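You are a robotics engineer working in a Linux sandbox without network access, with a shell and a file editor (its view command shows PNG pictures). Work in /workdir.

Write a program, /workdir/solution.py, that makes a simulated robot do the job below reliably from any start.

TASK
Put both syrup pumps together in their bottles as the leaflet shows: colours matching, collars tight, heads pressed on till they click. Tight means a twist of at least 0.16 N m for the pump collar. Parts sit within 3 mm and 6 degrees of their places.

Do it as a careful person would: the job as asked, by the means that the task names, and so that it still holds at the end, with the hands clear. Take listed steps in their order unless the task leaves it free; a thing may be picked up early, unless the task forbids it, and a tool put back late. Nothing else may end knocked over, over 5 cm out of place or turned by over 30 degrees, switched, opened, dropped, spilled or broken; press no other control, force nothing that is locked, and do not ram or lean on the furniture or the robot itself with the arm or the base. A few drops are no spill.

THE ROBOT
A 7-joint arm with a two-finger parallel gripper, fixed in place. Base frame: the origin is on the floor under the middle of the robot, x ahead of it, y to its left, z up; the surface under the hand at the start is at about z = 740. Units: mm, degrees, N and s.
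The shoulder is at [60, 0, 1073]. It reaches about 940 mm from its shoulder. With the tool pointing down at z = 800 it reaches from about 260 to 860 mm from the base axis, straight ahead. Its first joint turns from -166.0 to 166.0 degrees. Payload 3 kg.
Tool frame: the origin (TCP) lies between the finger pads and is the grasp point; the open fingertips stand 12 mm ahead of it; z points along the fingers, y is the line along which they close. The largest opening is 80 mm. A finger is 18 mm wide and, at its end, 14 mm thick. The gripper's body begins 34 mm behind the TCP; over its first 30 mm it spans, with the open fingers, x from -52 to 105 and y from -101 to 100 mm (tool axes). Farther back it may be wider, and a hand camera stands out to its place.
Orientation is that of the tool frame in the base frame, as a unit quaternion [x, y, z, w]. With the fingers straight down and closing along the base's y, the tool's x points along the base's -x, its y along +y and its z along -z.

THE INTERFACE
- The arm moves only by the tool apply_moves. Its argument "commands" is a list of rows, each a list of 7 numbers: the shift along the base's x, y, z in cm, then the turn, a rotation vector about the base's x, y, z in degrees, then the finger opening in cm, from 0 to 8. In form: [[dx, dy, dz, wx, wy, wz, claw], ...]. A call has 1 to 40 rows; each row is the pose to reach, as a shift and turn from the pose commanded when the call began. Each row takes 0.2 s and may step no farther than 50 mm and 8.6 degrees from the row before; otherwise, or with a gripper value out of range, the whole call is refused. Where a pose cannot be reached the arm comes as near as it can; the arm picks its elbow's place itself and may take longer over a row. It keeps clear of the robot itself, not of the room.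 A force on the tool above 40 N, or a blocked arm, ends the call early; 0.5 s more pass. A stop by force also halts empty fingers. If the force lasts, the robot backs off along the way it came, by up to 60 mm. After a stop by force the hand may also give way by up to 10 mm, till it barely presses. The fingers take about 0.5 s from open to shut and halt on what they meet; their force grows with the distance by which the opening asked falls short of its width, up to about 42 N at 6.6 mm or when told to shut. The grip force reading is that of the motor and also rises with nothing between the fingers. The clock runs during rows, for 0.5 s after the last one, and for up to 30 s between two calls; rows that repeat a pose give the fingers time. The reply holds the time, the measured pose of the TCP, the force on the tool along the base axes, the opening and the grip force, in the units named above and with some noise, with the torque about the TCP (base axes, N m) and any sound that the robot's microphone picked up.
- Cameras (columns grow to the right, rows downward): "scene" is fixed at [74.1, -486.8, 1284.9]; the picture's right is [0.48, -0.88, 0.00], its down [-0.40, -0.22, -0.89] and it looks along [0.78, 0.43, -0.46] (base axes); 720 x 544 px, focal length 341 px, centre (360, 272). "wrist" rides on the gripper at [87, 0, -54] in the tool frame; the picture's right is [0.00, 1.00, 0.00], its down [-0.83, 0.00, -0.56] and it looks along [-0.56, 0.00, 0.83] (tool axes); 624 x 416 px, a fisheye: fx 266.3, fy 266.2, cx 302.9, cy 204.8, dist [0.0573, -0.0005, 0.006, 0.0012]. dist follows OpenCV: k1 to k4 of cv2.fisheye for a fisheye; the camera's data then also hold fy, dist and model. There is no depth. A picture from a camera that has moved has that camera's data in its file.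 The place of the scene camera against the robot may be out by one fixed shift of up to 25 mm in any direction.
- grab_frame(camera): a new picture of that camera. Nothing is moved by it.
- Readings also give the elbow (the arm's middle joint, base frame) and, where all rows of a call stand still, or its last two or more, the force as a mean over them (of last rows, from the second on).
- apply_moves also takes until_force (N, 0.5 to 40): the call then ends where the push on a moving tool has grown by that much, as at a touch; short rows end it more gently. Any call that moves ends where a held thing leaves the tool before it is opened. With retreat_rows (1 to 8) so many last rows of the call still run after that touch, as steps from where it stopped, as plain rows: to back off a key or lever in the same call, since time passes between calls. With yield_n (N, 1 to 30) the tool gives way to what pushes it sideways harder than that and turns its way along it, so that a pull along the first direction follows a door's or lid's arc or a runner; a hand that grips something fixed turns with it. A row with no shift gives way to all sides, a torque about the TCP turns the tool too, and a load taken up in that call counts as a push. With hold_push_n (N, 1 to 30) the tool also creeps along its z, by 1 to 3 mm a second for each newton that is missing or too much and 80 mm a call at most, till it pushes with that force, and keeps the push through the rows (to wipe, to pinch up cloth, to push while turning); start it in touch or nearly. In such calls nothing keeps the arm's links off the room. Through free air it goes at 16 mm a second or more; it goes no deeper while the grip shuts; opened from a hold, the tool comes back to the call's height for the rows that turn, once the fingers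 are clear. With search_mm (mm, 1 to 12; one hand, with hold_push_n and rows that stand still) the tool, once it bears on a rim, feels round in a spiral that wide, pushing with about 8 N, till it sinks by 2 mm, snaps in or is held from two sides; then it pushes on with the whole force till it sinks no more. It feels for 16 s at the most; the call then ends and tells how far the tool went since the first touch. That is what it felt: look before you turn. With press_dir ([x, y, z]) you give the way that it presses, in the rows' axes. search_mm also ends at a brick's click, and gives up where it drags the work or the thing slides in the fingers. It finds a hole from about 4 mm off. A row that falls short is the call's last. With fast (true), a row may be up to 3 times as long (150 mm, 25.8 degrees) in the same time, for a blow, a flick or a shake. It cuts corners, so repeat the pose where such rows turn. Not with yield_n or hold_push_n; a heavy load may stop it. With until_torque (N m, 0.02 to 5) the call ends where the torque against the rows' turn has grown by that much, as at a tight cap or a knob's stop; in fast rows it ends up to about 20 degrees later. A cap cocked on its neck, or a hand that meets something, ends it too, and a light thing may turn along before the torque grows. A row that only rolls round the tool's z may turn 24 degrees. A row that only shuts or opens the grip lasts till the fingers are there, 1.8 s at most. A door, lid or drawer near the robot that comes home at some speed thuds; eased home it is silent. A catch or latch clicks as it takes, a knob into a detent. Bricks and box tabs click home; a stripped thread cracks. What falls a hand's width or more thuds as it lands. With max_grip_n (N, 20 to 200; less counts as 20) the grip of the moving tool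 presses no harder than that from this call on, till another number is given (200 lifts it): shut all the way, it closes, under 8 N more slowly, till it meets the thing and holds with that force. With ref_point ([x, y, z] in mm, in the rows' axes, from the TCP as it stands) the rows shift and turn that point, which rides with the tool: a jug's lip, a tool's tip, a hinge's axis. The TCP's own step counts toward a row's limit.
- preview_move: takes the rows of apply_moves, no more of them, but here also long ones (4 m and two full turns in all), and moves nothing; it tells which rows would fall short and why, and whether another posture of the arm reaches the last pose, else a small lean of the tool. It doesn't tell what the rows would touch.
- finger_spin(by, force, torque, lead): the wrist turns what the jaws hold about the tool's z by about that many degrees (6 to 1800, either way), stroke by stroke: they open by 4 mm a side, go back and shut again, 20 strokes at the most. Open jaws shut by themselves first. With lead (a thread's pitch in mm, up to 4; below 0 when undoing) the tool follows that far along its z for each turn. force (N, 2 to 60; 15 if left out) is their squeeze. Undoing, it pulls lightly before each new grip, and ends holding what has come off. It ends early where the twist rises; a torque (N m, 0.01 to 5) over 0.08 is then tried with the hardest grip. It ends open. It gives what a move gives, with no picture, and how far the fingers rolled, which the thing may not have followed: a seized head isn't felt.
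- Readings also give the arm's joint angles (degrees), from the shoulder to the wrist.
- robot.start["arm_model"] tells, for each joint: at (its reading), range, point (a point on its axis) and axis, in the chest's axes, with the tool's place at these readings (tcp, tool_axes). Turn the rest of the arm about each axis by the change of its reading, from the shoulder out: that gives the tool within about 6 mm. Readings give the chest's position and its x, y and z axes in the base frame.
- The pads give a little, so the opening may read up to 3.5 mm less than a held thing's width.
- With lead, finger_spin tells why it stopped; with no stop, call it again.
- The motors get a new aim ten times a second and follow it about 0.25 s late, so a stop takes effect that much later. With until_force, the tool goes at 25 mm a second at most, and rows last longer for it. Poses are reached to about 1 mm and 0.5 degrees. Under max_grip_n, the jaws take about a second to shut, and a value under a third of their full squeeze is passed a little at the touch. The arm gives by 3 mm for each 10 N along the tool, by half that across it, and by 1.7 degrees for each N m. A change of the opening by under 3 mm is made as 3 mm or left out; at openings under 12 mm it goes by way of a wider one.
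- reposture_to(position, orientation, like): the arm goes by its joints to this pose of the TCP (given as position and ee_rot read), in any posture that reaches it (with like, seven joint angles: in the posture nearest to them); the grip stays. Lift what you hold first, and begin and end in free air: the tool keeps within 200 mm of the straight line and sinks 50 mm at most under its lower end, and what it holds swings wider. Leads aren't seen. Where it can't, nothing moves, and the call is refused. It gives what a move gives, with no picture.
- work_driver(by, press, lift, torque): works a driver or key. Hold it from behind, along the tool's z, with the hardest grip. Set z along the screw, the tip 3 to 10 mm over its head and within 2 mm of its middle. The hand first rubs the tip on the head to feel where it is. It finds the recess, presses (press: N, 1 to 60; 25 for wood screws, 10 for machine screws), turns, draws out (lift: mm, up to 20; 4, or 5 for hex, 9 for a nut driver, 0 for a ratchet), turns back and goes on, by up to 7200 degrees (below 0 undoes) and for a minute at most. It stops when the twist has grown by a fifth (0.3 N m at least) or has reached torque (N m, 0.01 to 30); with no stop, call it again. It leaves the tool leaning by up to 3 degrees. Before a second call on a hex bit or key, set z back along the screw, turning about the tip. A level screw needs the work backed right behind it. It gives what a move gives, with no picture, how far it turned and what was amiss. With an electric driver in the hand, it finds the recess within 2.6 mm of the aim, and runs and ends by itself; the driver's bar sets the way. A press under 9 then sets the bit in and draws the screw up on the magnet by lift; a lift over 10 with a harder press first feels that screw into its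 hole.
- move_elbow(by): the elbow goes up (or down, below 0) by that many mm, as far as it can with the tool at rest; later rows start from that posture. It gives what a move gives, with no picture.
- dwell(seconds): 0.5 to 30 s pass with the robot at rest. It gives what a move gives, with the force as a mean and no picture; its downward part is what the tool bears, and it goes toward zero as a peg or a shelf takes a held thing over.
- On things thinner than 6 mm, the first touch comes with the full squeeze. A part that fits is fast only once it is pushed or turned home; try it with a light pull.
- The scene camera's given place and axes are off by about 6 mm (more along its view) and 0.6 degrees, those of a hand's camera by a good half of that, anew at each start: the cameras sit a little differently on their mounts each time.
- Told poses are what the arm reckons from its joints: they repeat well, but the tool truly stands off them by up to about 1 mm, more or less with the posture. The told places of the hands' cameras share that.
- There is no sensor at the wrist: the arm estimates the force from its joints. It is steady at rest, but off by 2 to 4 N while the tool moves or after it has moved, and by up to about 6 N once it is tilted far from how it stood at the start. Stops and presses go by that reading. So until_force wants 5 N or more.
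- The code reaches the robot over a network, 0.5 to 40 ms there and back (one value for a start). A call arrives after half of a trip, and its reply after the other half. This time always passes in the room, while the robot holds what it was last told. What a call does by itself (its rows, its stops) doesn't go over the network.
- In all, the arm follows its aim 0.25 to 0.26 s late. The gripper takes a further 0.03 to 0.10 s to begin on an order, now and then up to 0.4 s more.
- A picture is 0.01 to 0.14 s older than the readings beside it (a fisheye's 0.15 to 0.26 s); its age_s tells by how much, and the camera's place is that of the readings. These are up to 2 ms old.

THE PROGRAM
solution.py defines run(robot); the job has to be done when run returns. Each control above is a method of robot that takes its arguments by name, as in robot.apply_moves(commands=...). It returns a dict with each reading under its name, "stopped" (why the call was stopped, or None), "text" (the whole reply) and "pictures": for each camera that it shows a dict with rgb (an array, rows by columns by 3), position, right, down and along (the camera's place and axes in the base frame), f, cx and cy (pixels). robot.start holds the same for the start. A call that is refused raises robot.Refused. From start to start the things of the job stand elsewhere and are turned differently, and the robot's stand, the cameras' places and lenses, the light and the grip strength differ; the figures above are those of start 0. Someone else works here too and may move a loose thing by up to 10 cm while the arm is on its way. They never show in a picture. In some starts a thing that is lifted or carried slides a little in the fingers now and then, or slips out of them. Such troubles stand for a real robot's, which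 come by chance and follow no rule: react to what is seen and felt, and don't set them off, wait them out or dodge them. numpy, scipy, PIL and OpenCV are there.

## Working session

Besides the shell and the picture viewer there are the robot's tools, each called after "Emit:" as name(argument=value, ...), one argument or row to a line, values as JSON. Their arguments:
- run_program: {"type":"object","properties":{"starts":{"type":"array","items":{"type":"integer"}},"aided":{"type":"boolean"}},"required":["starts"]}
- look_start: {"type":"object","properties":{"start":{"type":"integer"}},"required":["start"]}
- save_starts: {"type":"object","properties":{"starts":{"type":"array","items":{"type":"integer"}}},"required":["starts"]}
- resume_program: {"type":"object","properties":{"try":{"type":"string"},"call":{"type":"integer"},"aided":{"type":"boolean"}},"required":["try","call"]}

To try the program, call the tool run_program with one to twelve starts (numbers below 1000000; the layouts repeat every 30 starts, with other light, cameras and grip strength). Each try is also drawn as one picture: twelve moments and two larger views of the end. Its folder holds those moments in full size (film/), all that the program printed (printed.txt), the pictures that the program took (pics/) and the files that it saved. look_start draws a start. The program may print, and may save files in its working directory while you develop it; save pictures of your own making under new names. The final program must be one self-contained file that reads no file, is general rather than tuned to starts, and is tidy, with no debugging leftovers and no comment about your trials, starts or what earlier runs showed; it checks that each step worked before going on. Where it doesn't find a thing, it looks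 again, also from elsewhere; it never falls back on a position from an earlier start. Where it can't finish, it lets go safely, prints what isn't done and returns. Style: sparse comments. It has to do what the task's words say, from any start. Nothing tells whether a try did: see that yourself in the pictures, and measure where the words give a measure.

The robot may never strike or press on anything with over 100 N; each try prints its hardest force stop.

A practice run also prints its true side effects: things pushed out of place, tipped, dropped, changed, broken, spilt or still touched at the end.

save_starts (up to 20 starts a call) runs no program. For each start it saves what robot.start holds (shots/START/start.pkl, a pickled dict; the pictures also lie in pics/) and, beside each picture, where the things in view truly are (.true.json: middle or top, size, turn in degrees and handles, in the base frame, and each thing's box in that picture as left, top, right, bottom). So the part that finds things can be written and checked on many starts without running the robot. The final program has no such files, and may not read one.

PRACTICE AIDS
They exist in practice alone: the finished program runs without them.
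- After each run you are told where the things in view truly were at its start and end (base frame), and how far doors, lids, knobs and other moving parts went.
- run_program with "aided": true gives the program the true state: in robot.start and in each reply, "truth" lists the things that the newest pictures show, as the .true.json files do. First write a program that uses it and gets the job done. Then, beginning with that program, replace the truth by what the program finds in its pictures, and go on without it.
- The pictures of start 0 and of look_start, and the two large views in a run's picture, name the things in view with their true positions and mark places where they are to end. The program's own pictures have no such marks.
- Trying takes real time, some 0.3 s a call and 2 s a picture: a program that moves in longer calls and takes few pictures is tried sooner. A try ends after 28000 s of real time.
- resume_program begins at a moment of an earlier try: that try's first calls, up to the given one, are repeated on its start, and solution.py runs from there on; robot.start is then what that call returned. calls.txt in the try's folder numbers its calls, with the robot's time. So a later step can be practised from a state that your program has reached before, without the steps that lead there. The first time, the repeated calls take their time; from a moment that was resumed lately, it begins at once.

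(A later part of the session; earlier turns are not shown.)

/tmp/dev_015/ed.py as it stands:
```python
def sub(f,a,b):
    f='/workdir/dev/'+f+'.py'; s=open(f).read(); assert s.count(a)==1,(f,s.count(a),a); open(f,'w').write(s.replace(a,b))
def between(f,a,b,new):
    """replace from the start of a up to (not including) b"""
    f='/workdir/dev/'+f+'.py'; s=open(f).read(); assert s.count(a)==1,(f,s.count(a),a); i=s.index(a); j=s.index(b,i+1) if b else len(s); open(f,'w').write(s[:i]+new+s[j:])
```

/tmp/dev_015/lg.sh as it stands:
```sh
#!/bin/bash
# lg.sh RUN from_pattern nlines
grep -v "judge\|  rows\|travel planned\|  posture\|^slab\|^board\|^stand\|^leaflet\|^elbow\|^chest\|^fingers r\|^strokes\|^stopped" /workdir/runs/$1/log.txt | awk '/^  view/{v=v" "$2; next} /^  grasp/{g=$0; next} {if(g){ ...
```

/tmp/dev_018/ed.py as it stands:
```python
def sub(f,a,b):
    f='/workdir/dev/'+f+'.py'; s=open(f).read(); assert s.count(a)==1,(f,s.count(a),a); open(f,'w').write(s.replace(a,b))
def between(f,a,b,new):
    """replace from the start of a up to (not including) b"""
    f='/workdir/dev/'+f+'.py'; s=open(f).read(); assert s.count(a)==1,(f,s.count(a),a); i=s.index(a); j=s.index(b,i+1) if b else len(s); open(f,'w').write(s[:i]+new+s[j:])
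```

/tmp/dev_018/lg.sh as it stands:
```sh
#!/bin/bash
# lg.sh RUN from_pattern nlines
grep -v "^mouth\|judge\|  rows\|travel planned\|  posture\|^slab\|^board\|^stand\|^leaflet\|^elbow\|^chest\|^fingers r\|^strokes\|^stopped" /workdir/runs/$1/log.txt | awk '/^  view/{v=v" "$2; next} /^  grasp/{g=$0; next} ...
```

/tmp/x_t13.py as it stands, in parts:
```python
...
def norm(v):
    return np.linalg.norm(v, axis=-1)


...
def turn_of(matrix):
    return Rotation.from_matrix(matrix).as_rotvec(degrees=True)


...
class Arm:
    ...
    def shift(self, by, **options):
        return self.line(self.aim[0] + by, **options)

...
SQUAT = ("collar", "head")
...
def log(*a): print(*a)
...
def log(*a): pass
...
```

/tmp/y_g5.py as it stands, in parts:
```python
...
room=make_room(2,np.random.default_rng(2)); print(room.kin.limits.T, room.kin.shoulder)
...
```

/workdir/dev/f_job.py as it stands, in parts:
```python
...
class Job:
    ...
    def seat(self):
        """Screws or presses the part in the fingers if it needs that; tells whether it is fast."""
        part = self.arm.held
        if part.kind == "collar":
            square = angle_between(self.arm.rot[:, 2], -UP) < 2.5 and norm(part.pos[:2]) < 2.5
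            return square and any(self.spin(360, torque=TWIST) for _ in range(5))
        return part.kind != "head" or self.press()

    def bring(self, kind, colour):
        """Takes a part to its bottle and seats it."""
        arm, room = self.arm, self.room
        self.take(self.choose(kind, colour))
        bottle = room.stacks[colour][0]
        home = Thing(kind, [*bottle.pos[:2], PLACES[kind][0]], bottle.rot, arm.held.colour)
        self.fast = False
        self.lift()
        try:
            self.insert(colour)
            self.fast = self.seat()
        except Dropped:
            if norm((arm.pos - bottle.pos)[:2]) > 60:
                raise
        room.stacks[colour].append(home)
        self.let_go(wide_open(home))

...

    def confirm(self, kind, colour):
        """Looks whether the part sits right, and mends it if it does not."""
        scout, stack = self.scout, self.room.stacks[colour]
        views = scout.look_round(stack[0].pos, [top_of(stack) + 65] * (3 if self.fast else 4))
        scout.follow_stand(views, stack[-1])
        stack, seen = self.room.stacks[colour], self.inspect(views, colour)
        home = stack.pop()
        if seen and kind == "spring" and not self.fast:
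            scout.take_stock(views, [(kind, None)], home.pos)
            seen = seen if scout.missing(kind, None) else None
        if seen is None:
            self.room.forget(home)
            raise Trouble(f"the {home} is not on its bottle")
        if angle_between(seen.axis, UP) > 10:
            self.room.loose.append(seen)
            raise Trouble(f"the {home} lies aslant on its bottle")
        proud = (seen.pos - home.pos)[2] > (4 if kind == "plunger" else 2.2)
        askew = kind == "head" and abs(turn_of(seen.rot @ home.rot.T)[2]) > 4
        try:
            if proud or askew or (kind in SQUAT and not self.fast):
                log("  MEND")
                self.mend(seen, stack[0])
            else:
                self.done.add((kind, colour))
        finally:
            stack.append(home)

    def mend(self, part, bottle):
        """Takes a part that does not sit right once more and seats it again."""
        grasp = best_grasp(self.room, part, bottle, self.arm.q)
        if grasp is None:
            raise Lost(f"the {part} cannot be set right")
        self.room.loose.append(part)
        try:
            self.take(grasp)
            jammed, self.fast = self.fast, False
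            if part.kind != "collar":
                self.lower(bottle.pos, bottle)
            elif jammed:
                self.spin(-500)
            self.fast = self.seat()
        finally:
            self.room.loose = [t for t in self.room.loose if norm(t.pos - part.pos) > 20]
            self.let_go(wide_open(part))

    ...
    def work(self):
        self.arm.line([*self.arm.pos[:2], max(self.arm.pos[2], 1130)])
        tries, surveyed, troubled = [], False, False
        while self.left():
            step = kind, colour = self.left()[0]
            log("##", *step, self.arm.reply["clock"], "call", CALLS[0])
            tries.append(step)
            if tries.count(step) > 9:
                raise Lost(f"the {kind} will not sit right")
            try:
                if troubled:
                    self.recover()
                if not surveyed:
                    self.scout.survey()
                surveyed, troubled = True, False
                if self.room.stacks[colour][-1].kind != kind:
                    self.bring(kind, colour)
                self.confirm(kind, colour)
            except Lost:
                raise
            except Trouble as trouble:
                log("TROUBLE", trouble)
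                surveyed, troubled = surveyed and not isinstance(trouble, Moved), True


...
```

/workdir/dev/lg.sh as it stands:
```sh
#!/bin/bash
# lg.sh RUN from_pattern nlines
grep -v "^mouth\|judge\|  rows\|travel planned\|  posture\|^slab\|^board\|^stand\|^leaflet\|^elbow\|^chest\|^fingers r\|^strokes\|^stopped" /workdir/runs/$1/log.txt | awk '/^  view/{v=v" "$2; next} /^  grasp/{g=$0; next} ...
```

```bash
cd /workdir; dev/lg.sh 020_start36 '## head green' 60 170; grep -h "inspect.*head" runs/019*/log.txt runs/020*/log.txt | cut -c1-130
```

```text
## head green 688.1 call 273
 grasp green head cost 2.8 lean 0.0 h 18.0 open 51.2 [589.5 330.1 762.] [0. 0. -10.] [10. 0.3 0.]
 before grasp [0.5 -0.5 0.2] [-0. 0.1 -1.8] 0.79 1.00 err [0. -0.4 0.1] tilt 0 yaw 90.0 <v 73>
 held [-0.6 -0. 17.5] [0. 0. -10.] 32.0
 in hand [0.1 0.1 -0.] [0. 0.2 -0.4] 0.89 err [-0.6 -0.2 0.2] tilt 0 yaw -82.0 nominal err [-0.6 -0.4 0.1] tilt 0 yaw -82.0 <v 74>
 stack [-0.5 0.1 0.] 0.90 0.38
 lowered to 911.3 [0.3 -0.6 1.] 32.0
 pressed 905.6 [-0.6 0.4 13.3] True
 follow [-0.8 -0. 0.] [-0.7 -0. 0.] 0.86 <v 75 76 77>
 inspect green head [-4.1 -0.2 -0.6] [0.7 -4.2 0.3] 0.84 err [-1.3 0.2 0.2] tilt 7 yaw -82.0
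  inspect red head [-0.  -0.2 -0.6] [-0.   0.7  0. ] 0.79 err [-0.6 -0.6 -0.6] tilt 0 yaw 27.0
  inspect green head [-0.4 -0.4 -0.4] [0.4 0.5 0.4] 0.79 err [-0.1 -0.5 -0.5] tilt 2 yaw 27.0
  inspect red head [-0.  -0.5 -0.1] [-0.3  0.1 -0.3] 0.79 err [ 0.2 -0.2 -0. ] tilt 0 yaw -22.0
  inspect green head [-0.  -0.5 -0.4] [0.6 0.6 0.1] 0.82 err [-0.3 -0.1 -0.5] tilt 0 yaw -22.0
  inspect red head [-0.6  0.1 -0.4] [0.7 0.2 0.8] 0.80 err [-1.1 -0.7 -0.3] tilt 1 yaw 169.0
  inspect green head [-0.1  0.2  0.2] [0.5 0.1 0.5] 0.80 err [-1.  -0.6  0.3] tilt 1 yaw 169.0
  inspect red head [-0.3  0.1 -0.6] [ 0.5  0.5 -1.1] 0.80 err [-0.7  0.3  0.5] tilt 2 yaw -79.0
  inspect green head [-1.  -0.1 -0.4] [-0.1  1.  -0.2] 0.82 err [-0.5 -0.5 -0.1] tilt 0 yaw -78.0
  inspect red head [-0.   1.6 -0.5] [-3.4 -0.   1.3] 0.70 err [ 1.3  0.2 -0.6] tilt 4 yaw -7.0
  inspect green head [-0.2 -0.9 -0.6] [-0.3 -0.2 -0.9] 0.78 err [ 0.5  0.3 -0.5] tilt 1 yaw -8.0
  inspect red head [-1.   0.4  0. ] [ 0.7 -0.5  1. ] 0.80 err [-0.3 -0.2  0.2] tilt 1 yaw 166.0
  inspect green head [-0.3 -0.  -0.4] [ 0.6 -0.8  0. ] 0.80 err [ 0.  -0.3 -0.2] tilt 2 yaw 166.0
  inspect red head [-0.3  0.5 -0.7] [-0.6  0.2  0.6] 0.80 err [-0.2 -0.1 -0.8] tilt 0 yaw 88.0
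  inspect green head [ 0.3 -0.6 -0.6] [-0.2 -0.6 -0.4] 0.79 err [-0.2 -0.5 -0.5] tilt 1 yaw 88.0
  inspect red head [-0.6 -0.1 -0.5] [-0.6 -0.7 -0.9] 0.80 err [ 0.2 -0.5 -0.3] tilt 0 yaw 9.0
  inspect green head [-0.2 -0.9 -0.4] [0.1 0.2 0.5] 0.84 err [-0.5 -1.4 -0.4] tilt 1 yaw 10.0
  inspect red head [ 0.5  1.4 -1.2] [-0.   0.1  0.9] 0.72 err [-0.1 -0.4 -1.2] tilt 1 yaw 4.0
  inspect green head [ 0.3  0.4 -0.8] [-0.2  0.7  0.5] 0.79 err [-0.6 -0.2 -0.7] tilt 0 yaw 4.0
  inspect red head [ 0.3  0.5 -0.1] [-0.5  0.7 -1.4] 0.77 err [-0.3 -0.4  1. ] tilt 1 yaw -8.0
  inspect green head [-0.1 -0.4 -0.4] [-0.2  1.4  1.1] 0.83 err [ 0.1 -0.5 -0.3] tilt 0 yaw -6.0
  inspect red head [-0.1  0.1 -0.7] [-0.5  0.1 -0.1] 0.80 err [-0.  -0.3 -0.6] tilt 0 yaw -16.0
  inspect green head [-0.3 -0.3 -0.5] [-0.3 -0.3 -0.2] 0.83 err [-0.   0.6 -0.4] tilt 1 yaw -15.0
  inspect red head [-0.7 -0.7 -0.6] [-0.  -0.3  0.1] 0.80 err [-0.2 -1.  -0.7] tilt 1 yaw -22.0
  inspect green head [-0.2 -0.3 -0.5] [-0.6 -0.3  0.1] 0.83 err [-0.2 -0.5 -0.4] tilt 1 yaw -21.0
  inspect red head [-0.3  0.  -0.3] [ 0.4 -0.9 -0.7] 0.73 err [ 0.4  0.7 -0.1] tilt 2 yaw 169.0
  inspect green head [-0.1  0.3 -0.3] [-0.2 -0.2  0.9] 0.71 err [ 0.2  0.3 -0.4] tilt 0 yaw 171.0
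  inspect red head [-0.7 -0.3 -1.1] [ 0.7  1.1 -1. ] 0.81 err [-0.3  0.2 -0.9] tilt 0 yaw -174.0
  inspect green head [ 0.6 -0.1 -0.7] [ 0.4  0.1 -0.3] 0.81 err [ 0.4 -0.5 -0.6] tilt 1 yaw -174.0
  inspect red head [-0.1  1.  -0.1] [-1.5 -0.2 -1. ] 0.76 err [-0.9 -1.7  0.3] tilt 1 yaw -7.0
  inspect green head [ 0.1 -1.2 -0.4] [-0.6  0.4  0.7] 0.80 err [-0.1 -1.3 -0.3] tilt 1 yaw -7.0
  inspect red head [-1.1 -0.4 -0.6] [ 0.4 -0.  -0.6] 0.79 err [-1.   0.2  0.4] tilt 1 yaw -82.0
  inspect green head [-4.1 -0.2 -0.6] [ 0.7 -4.2  0.3] 0.84 err [-1.3  0.2  0.2] tilt 7 yaw -82.0
  inspect red head [-0.2  0.1 -1. ] [ 0.1  0.8 -8.4] 0.82 err [1.  0.6 0.2] tilt 1 yaw -80.0
  inspect red head [-0.2  0.  -0.9] [-0.2  1.6 -1.9] 0.81 err [ 0.5 -0.1 -0.5] tilt 1 yaw -74.0
  inspect green head [-0.5 -0.1 -0.7] [-0.4  0.6 -1.1] 0.84 err [-0.2 -0.5  0.5] tilt 1 yaw -73.0
  inspect red head [ 1.1 -0.7 -0.8] [ 0.5  0.4 -5.3] 0.80 err [-0.4 -0.1 -0.6] tilt 1 yaw -163.0
  inspect red head [ 0.4  0.1 -0.6] [0.2 0.9 0.6] 0.77 err [-0.5  0.2 -0.5] tilt 0 yaw -157.0
  inspect green head [-0.  -0.  -0.6] [ 0.4  0.2 -1.3] 0.79 err [-0.1  0.6 -0.4] tilt 1 yaw -159.0
  inspect red head [-0.4 -0.7  0. ] [ 0.3 -0.1  0.3] 0.78 err [-0.5 -0.6  0.1] tilt 1 yaw 166.0
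  inspect green head [-0.5  0.3  0.1] [ 0.1 -0.9  0.8] 0.80 err [-0.8  0.1  0.2] tilt 2 yaw 166.0
  inspect red head [ 0.9 -0.7 -1. ] [-0.   0.1  1.4] 0.83 err [ 1.4 -0.6 -1. ] tilt 0 yaw 24.0
  inspect green head [ 0.1 -1.2 -0.6] [ 0.1 -0.   0.7] 0.84 err [ 1.3 -1.  -0.6] tilt 0 yaw 24.0
  inspect red head [-0.1 -0.5 -0.9] [0.4 0.8 0.5] 0.78 err [-0.2 -0.4 -0.7] tilt 0 yaw -97.0
  inspect green head [-0.5 -0.  -1. ] [ 0.3 -0.2 -0.7] 0.81 err [-0.2 -0.7 -0.1] tilt 1 yaw -98.0
  inspect red head [-0.4 -0.6 -0.6] [-0.4  0.7  1.2] 0.84 err [ 0.2 -0.  -0.8] tilt 1 yaw 89.0
  inspect green head [ 0.1 -0.7 -0.5] [-0.8 -0.1  2.4] 0.79 err [ 0.1  0.2 -0.5] tilt 1 yaw 90.0
```

```bash
cd /workdir; cat dev/e_plan.py
```

```text
# ---------------------------------------------------------------- grasps

# heights along a part's axis: the best one to hold it at, and the lowest from which it can be fitted
HOLDS = {"barrel": (-15, -30), "spring": (27, 22), "plunger": (42, 26), "collar": (35, 35), "head": (18, 4)}
# height of a part's origin: at home, where it may first catch, while its place is looked at, and low enough to let go
PLACES = {
    "barrel": (866, 974, 992, 918),
    "spring": (838, 880, 896, 875),
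    "plunger": (868, 880, 896, 875),
    "collar": (854, 887, 945, 864),
    "head": (906, 918, 936, 916.5),
}
SQUAT = ("collar", "head")
TIP = 72.0


class Grasp:
    """A tool pose at a part; the part spans more than its width until the fingers have squared it."""

    def __init__(self, part, pos, rot, opening, width=None, span=None):
        self.part, self.pos, self.rot, self.opening, self.width, self.span = part, pos, rot, opening, width, span
        self.cost = 0.0


def in_tool(part, pos, rot):
    return part.carried(-pos, rot.T, pos)


def gripped(part, pos, rot):
    """The part in the tool frame, once the fingers have squared and centred it."""
    held = in_tool(part, pos, rot)
    square = held.axis * ([0, 1, 0] if abs(held.axis[1]) > 0.85 else [1, 0, 1])
    held = held.carried(0, turn_onto(held.axis, square), held.at(-held.pos @ held.axis))
    return held.moved(held.pos - held.middle * [0, 1, 0])


def wide_open(part):
    return 2 * part.shape.radius + 16


def posture_cost(room, pos, rot, now=None):
    q, spare = room.kin.solve(pos, rot)
    gap = room.arm_gap(q)
    cost = np.maximum(0, 20 - spare) / 4 + np.maximum(0, 45 - gap) / 10
    if now is not None:
        cost += np.abs(q - now).max(1) / 150
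    return np.where((spare > 3) & (gap > 8), cost, np.inf)


def hidden_share(part, eyes, others):
    """How much of the part each eye finds hidden, or set against other things."""
    points = part.skin()[::len(part.shape.skin) // 12]
    hidden, crowded = np.zeros((2, len(eyes), len(points)), bool)
    for other in others:
        if norm(other.middle - part.middle) < 170:
            hidden |= other.blocks(eyes[:, None], points, 1)
            crowded |= other.blocks(eyes[:, None], points, 3, 9)
    return hidden.mean(1) + 0.3 * crowded.mean(1)


def placings(room, held, bottle, now=None):
    """Tool rotations that set the held part upright into a bottle, with their costs."""
    yaws = heading(bottle.rot[:, 0]) + (np.zeros(1) if held.kind == "head" else np.arange(0, 360, 15.0))
    rot = about_z(yaws) @ held.rot.T
    home, _, high, low = PLACES[held.kind]
    pos = np.array([*bottle.pos[:2], max(home, low - 8)]) - rot @ held.pos
    costs = posture_cost(room, np.vstack([pos, pos + (high - low + 8) * UP]), np.vstack([rot, rot]), now)
    gap = np.min([box_gap(room.points(room.stacks[bottle.colour][1:]), pos, rot, *hand_boxes(0, fingers=False), 30.0),
                  room.hand_gap(pos, rot, wide_open(held), skip=room.stacks[bottle.colour])], 0)
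    return rot, costs.reshape(2, -1).mean(0) * 1.5 + np.where(gap < 2, np.inf, (30 - gap) / 10)


def approaches(part, fitting):
    """Tool poses round a part: its width there, the room it needs, the tool's lean against its axis, and a cost."""
    best, lowest = HOLDS[part.kind]
    slim, upright = part.shape.radius < 17, abs(part.axis[2]) > 0.7
    spins = np.arange(0.0, 360, 7.5) if upright else \
        heading(UP @ part.rot) + np.add.outer([0, 180], np.arange(-24.0, 25, 6)).ravel()
    most = 18 * slim + (0 if fitting or upright else 27 if slim else 18)
    spin, aside, skew, lean = grid(spins, (0.0, -3, 3) if slim and upright else [0.0], np.arange(-most, most + 1, 9.0),
                                   np.arange(-90.0, 91, 5) if fitting else np.arange(-180.0, 180, 5))
    rot = part.rot @ about_z(spin) @ about_x(skew) @ about_y(-lean) @ DOWN
    tilt, roll = angle_between(rot[:, :, 2], -UP), np.abs(rot[:, 2, 1])
    heights = best + np.arange(-90.0, 40, 2)
    i, height = grid(np.flatnonzero((tilt < 51) & (roll < 0.45)), heights[heights >= (lowest if fitting else -200)])
    cos, sin = np.cos(np.radians(lean[i])), np.abs(np.sin(np.radians(lean[i])))
    radius, bottom, top = part.shape.solid.T[..., None]
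    middle, reach = height - 2 * cos, 10 * np.abs(cos) + 9 * sin
    overlap = np.minimum(top, middle + reach) - np.maximum(bottom, middle - reach)
    widest = (radius * (overlap > -1.5)).max(0)
    length = (np.maximum(overlap, 0) * (radius == widest)).sum(0)
    cost = (tilt / 25 + 12 * roll + np.abs(skew) / 3 + np.abs(aside) / 1.5)[i] + np.maximum(14 - length, 0) / 3
    cost += np.maximum(14 - length, 0) * np.abs(skew[i]) / 20
    cost += np.minimum(np.abs(height - best) / 6, 2.5)
    if fitting:
        cost += np.abs(lean[i]) / 12 + 1.5 * (lean[i] < -40) + 4 * (part.kind == "collar") * (lean[i] != 0)
    if part.kind == "head":
        spout = np.abs(np.sin(np.radians(spin[i])))
        cost += np.where((spout > 0.72) & (widest > 15), np.inf, 6 * spout)
    keep = (length > 7.9) & np.isfinite(cost)
    i, width = i[keep], 2 * widest[keep]
    pos = part.at(height[keep]) + aside[i, None] * level(spin[i]) @ part.rot.T
    return pos, rot[i], width, skew[i], lean[i], cost[keep]


def end_approaches(part):
    """The same for taking a short part that lies by its two ends."""
    side, skew, tilt = grid((-90, 90), np.arange(-24.0, 25, 8), np.arange(-50.0, 51, 5))
    rot, each = about_z(heading(part.axis) + side + skew) @ about_y(tilt) @ DOWN, np.ones(len(side))
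    return np.outer(each, part.middle), rot, each * part.shape.high, skew, 0 * each, 7 + np.abs([skew / 3, tilt / 25]).sum(0)


def shove(firm, before, after):
    """How far a part would push the firm things on its way from one pose to another."""
    share = np.linspace(0, 1, 9)[:, None]
    gaps = firm.query(before + share[..., None] * (after - before), distance_upper_bound=5)[0]
    return ((1 - share) * norm(after - before) * ((gaps < 1.8) & (gaps[0] > 2.5))).max()


def grasps(room, part, now, fitting, skip, enough):
    """The grasps that are free of all things, the likely best first, as long as their cost is below enough()."""
    options = [approaches(part, fitting)]
    if not fitting and abs(part.axis[2]) < 0.7 and part.kind != "barrel":
        options.append(end_approaches(part))
    pos, rot, width, skew, lean, cost = map(np.concatenate, zip(*options))
    span = width / np.cos(np.radians(skew)) + 20 * np.abs(np.tan(np.radians(skew)))
    for failed in room.failed:
        cost += 6 * ((norm(pos - failed.pos) < 14) & (np.abs(rot[:, :, 1] @ failed.rot[:, 1]) > 0.9))
    skip = [part, *skip]
    cloud, skin = room.points(skip), part.skin()
    firm = KDTree(np.vstack([t.skin() for t in room.holders + room.bottles] + [leaflet_skin(room.leaflet)]))
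    for batch in np.array_split(np.argsort(cost), len(cost) // 250 + 1):
        if not len(batch) or cost[batch[0]] >= enough():
            return
        for size in np.unique(span[batch]):
            i = batch[span[batch] == size]
            rise = np.maximum(0, 1.2 - room.height(pos[i], rot[i], size + 8))
            pos[i] += rise[:, None] * unit(UP - rot[i, 2, 1:2] * rot[i, :, 1])
            cost[i] += np.where(rise > 10.5, np.inf, rise / 4)
            for points, boxes in ((cloud, hand_boxes(size + 8)), (skin, hand_boxes(0, fingers=False))):
                i = i[cost[i] < enough()]
                if len(i):
                    cost[i[box_gap(points, pos[i], rot[i], *boxes, 1.0) < 0.5]] = np.inf
        batch = batch[cost[batch] < enough()]
        if not len(batch):
            continue
        cost[batch] += posture_cost(room, pos[batch], rot[batch], now)
        cost[batch] += 3 * hidden_share(part, pos[batch] + rot[batch] @ (CAMERA - RUN_IN * UP), room.besides(*skip))
        for i, spare in itertools.product(batch[np.argsort(cost[batch])], (9, 6.5, 4)):
            grasp = Grasp(part, pos[i], rot[i], span[i] + 2 * spare, width[i], span[i])
            grasp.cost = cost[i] + (9 - spare) / 2
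            if grasp.cost >= enough() or grasp.opening > 80:
                continue
            way = pos[i] + np.vstack([np.outer([0, -13, -26, -RUN_IN], rot[i, :, 2]), np.outer([20, 45, 70], UP)])
            rots, boxes = np.tile(rot[i], (len(way), 1, 1)), hand_boxes(grasp.opening)
            gap = box_gap(cloud, way, rots, *boxes, 8.0).min()
            grasp.cost += (8 - gap) ** 2 / 10
            if gap < 0.5 or grasp.cost >= enough() or room.height(way[:1], rots[:1], grasp.opening)[0] < 0.5:
                continue
            squared = gripped(part, pos[i], rot[i]).carried(pos[i], rot[i])
            grasp.cost += shove(firm, skin, squared.skin()) / 1.2
            if grasp.cost < enough() and box_gap(skin, way[:2], rots[:2], *boxes, 1.0).min() > 0.5:
                yield grasp, lean[i]


def can_work(room, grasp):
    ends = grasp.pos + [0 * UP, -RUN_IN * grasp.rot[:, 2], 70 * UP]
    return np.isfinite(posture_cost(room, ends, np.array([grasp.rot] * 3))).all()


def best_grasp(room, part, bottle, now, skip=(), limit=25.0):
    """The grasp that best suits both the taking and the fitting, if there is one."""
    best, place_costs = None, {}
    for way_round in [part] + [part.flipped()] * (part.kind == "spring"):
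        for grasp, lean in grasps(room, way_round, now, True, [part, *skip], lambda: limit - 0.5):
            held = gripped(way_round, grasp.pos, grasp.rot)
            key = lean, round((held.pos @ held.axis) / 15), part.kind == "head" and round(heading(held.rot[1]))
            if key not in place_costs:
                place_costs[key] = placings(room, held, bottle)[1].min()
            grasp.cost += place_costs[key]
            if grasp.cost < limit and can_work(room, grasp):
                best, limit, grasp.lean = grasp, grasp.cost, lean
    if best:
        part.pos, part.rot, best.part = best.part.pos, best.part.rot, part
    if best: log("  grasp", part, "cost %.1f" % best.cost, "lean", best.lean, "h", (best.pos - best.part.pos) @ best.part.axis, "open", best.opening, best.pos, best.rot[:, 2] * 10, best.rot[:, 0] * 10)
    return best


def free_spots(room, part):
    """Poses of the part on flat and empty ground, within the rectangle that the work spans; the best first."""
    corners = [slab.rim(100) for slab in (*room.slabs, room.leaflet)] + [t.middle for t in room.loose]
    corners = np.vstack(corners) @ about_z(room.leaflet.yaw)
    first, last = corners.min(0), corners.max(0)
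    ground = Slab(about_z(room.leaflet.yaw) @ (first + last) / 2, room.leaflet.yaw, (last - first)[:2], TABLE)
    places = ground.at(*grid(*[np.arange(30 - half, half - 30, 20.0) for half in ground.half]), 0.0)
    cloud, skin = room.points([part]), (part.skin() - part.middle)[::5]
    low, tall = (KDTree(points[:, :2]) for points in (cloud, cloud[cloud[:, 2] > 795]))
    spots = []
    for yaw in np.arange(0, 360, 30.0):
        feet = places[:, None] + skin @ about_z(yaw).T
        floor, gap = room.floor(feet, 3.0), low.query(feet[..., :2])[0].min(1)
        inside = -ground.outside(feet).max(1)
        cost = -np.minimum(gap, 40) / 8 - np.minimum(tall.query(places[:, :2])[0], 130) / 15 - np.minimum(inside, 90) / 20
        cost += norm((places - part.middle)[:, :2]) / 110 + abs(wrap(yaw)) / 120
        off_rim = np.abs(room.tray.outside(feet)).min(1) > 35
        for i in np.flatnonzero((np.ptp(floor, axis=1) == 0) & (gap > 16) & (inside > 25) & off_rim):
            spots.append((cost[i], places[i] + (floor[i, 0] - skin[:, 2].min()) * UP, yaw))
    for _, middle, yaw in sorted(spots, key=lambda spot: spot[0]):
        yield part.carried(middle - part.middle, about_z(yaw), part.middle)


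def needs_tipping(part):
    return part.kind in SQUAT and part.axis[2] < 0.7


def tipped(room, grasp, angle):
    """The gripped part, swung about the closing line toward upright, if the hand can set it down so."""
    held = gripped(grasp.part, grasp.pos, grasp.rot)
    rot = min((turn(a * grasp.rot[:, 1]) @ grasp.rot for a in (-angle, angle)), key=lambda r: r[2, 2])
    laid = held.carried(0, rot)
    gain = angle_between(grasp.part.axis, UP) - angle_between(laid.axis, UP)
    fall = -room.height((TABLE - laid.skin()[:, 2].min()) * UP[None], rot[None], grasp.opening)[0]
    steep = angle_between(rot[:, 2], -UP) > 54 or (laid.kind == "head" and abs(laid.rot[2, 0]) > 0.45)
    if angle and (gain < angle - 8 or steep or fall > (15 if laid.kind == "head" else 3)):
        return None
    return laid.moved(laid.pos + grasp.pos)


def holds_for_moving(room, part, now, angle, skip=(), limit=35.0):
    """The best few grasps for laying a part down tipped by an angle, each with the part as it will then hang."""
    found = []
    for grasp, _ in grasps(room, part, now, False, skip, lambda: limit):
        laid = tipped(room, grasp, angle)
        if laid and can_work(room, grasp):
            found.append((grasp, laid))
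            limit = min(limit, grasp.cost + 1) * (len(found) < 20)
    return sorted(found, key=lambda f: f[0].cost)[:3]


def set_downs(room, grasp, laid):
    """Tool poses that set a gripped part down on free ground, no two of them much alike."""
    held, given = gripped(grasp.part, grasp.pos, grasp.rot), []
    for spot in itertools.islice(free_spots(room, laid), 2500):
        if any(norm(spot.pos - t.pos) < 50 and np.allclose(spot.rot, t.rot) for t in given):
            continue
        rot = spot.rot @ held.rot.T
        end = Grasp(spot, spot.pos - rot @ held.pos, rot, min(80, grasp.width + 14))
        end.pos += UP * max(0.5, 1.5 - room.height(end.pos[None], rot[None], end.opening)[0])
        if room.hand_gap(end.pos[None], rot[None], end.opening)[0] >= 8 and can_work(room, end):
            given.append(spot)
            yield end


def best_end(room, grasp, laid, bottle, now):
    """Where to set a gripped part down, so that it can be fitted or stood up from there."""
    best = None
    for end in itertools.islice(set_downs(room, grasp, laid), 40):
        limit = best.cost if best else 23
        if angle_between(laid.axis, grasp.part.axis) > 50:
            return end
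        if needs_tipping(end.part):
            then = [hold for hold, _ in holds_for_moving(room, end.part, now, TIP, limit=limit)]
        else:
            then = [best_grasp(room, end.part, bottle, now, limit=limit)]
        if any(then):
            best, end.cost = end, then[0].cost
            if best.cost < 13:
                break
    return best


def best_move(room, part, bottle, now, skip=()):
    """A grasp and a pose for setting the part down: tipped toward upright, or where it is easier to take."""
    for angle in (TIP, 0) if needs_tipping(part) else (0,):
        for grasp, laid in holds_for_moving(room, part, now, angle, skip):
            with room.without(part):
                end = best_end(room, grasp, laid, bottle, now)
            if end:
                return grasp, end
    return None


def best_plan(room, parts, bottle, now, skip=()):
    """A grasp for fitting one of the parts, or else a grasp and a pose for setting one down."""
    plans = [(grasp, None) for grasp in (best_grasp(room, part, bottle, now, skip) for part in parts) if grasp]
    plans = plans or list(filter(None, (best_move(room, part, bottle, now, skip) for part in parts)))
    return min(plans, key=lambda plan: plan[0].cost, default=None)


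def next_move(room, parts, bottle, now):
    """The best plan; where another loose part hampers it, that one is moved first."""
    plan = best_plan(room, parts, bottle, now)
    cost = plan[0].cost if plan else np.inf
    unhampered = cost > 25 and len(room.loose) > 1 and best_plan(room, parts, bottle, now, list(room.loose))
    if unhampered and unhampered[0].cost < cost - 8:
        grasp = unhampered[0]
        hand = grasp.pos[None], grasp.rot[None], *hand_boxes(grasp.opening), 99.0
        in_way = min((t for t in room.loose if t is not grasp.part), key=lambda t: box_gap(t.skin(), *hand)[0])
        plan = best_move(room, in_way, bottle, now) or unhampered
    if plan is None:
        raise Lost(f"there is no way to take the {parts[0]}")
    return plan
```

```bash
cd /workdir/dev; python - <<'E'
from ed import *
sub('f_job','''        proud = (seen.pos - home.pos)[2] > (4 if kind == "plunger" else 2.2)
        askew = kind == "head" and abs(turn_of(seen.rot @ home.rot.T)[2]) > 4
        try:
            if proud or askew or (kind in SQUAT and not self.fast):
                log("  MEND")
                self.mend(seen, stack[0])
''','''        shift, swing = seen.pos - home.pos, turn_of(seen.rot @ home.rot.T)
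        proud = shift[2] > (4 if kind == "plunger" else 2.2)
        askew = kind == "head" and max(abs(swing[2]) / 4, norm(swing[:2]) / 3, norm(shift[:2]) / 2.2) > leeway
        try:
            if proud or askew or (kind in SQUAT and not self.fast):
                log("  MEND")
                self.mend(seen, stack[0], self.fast and not proud)
''')
sub('f_job','''    def confirm(self, kind, colour):''','''    def confirm(self, kind, colour, leeway):''')
sub('f_job','''    def mend(self, part, bottle):''','''    def mend(self, part, bottle, snapped):''')
sub('f_job','''            self.fast = self.seat()
        finally:
            self.room.loose = [t''','''            self.fast = snapped or self.seat()
        finally:
            self.room.loose = [t''')
sub('f_job','''                self.confirm(kind, colour)
''','''                self.confirm(kind, colour, 1.0 if tries.count(step) < 5 else 1.3)
''')
E
grep -n "def mend" -A 22 f_job.py; cd ..; dev/mk.sh; cat dev/mk.sh
```

```text
484:    def mend(self, part, bottle, snapped):
485-        """Takes a part that does not sit right once more and seats it again."""
486-        grasp = best_grasp(self.room, part, bottle, self.arm.q)
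487-        if grasp is None:
488-            raise Lost(f"the {part} cannot be set right")
489-        self.room.loose.append(part)
490-        try:
491-            self.take(grasp)
492-            jammed, self.fast = self.fast, False
493-            if part.kind != "collar":
494-                self.lower(bottle.pos, bottle)
495-            elif jammed:
496-                self.spin(-500)
497-            self.fast = snapped or self.seat()
498-        finally:
499-            self.room.loose = [t for t in self.room.loose if norm(t.pos - part.pos) > 20]
500-            self.let_go(wide_open(part))
501-
502-    def recover(self):
503-        """Frees the hand: a part that it still holds goes back to where it came from."""
504-        arm = self.arm
505-        with contextlib.suppress(Dropped):
506-            if arm.held is not None:
1987 solution.py
#!/bin/bash
cd /workdir; cat dev/a_base.py dev/b_things.py dev/c_arm.py dev/d_view.py dev/d_wfind.py dev/e_plan.py dev/f_job.py dev/z_log.py $1 > solution.py; python -c "import solution" && rm -rf __pycache__; wc -l solution.py
```

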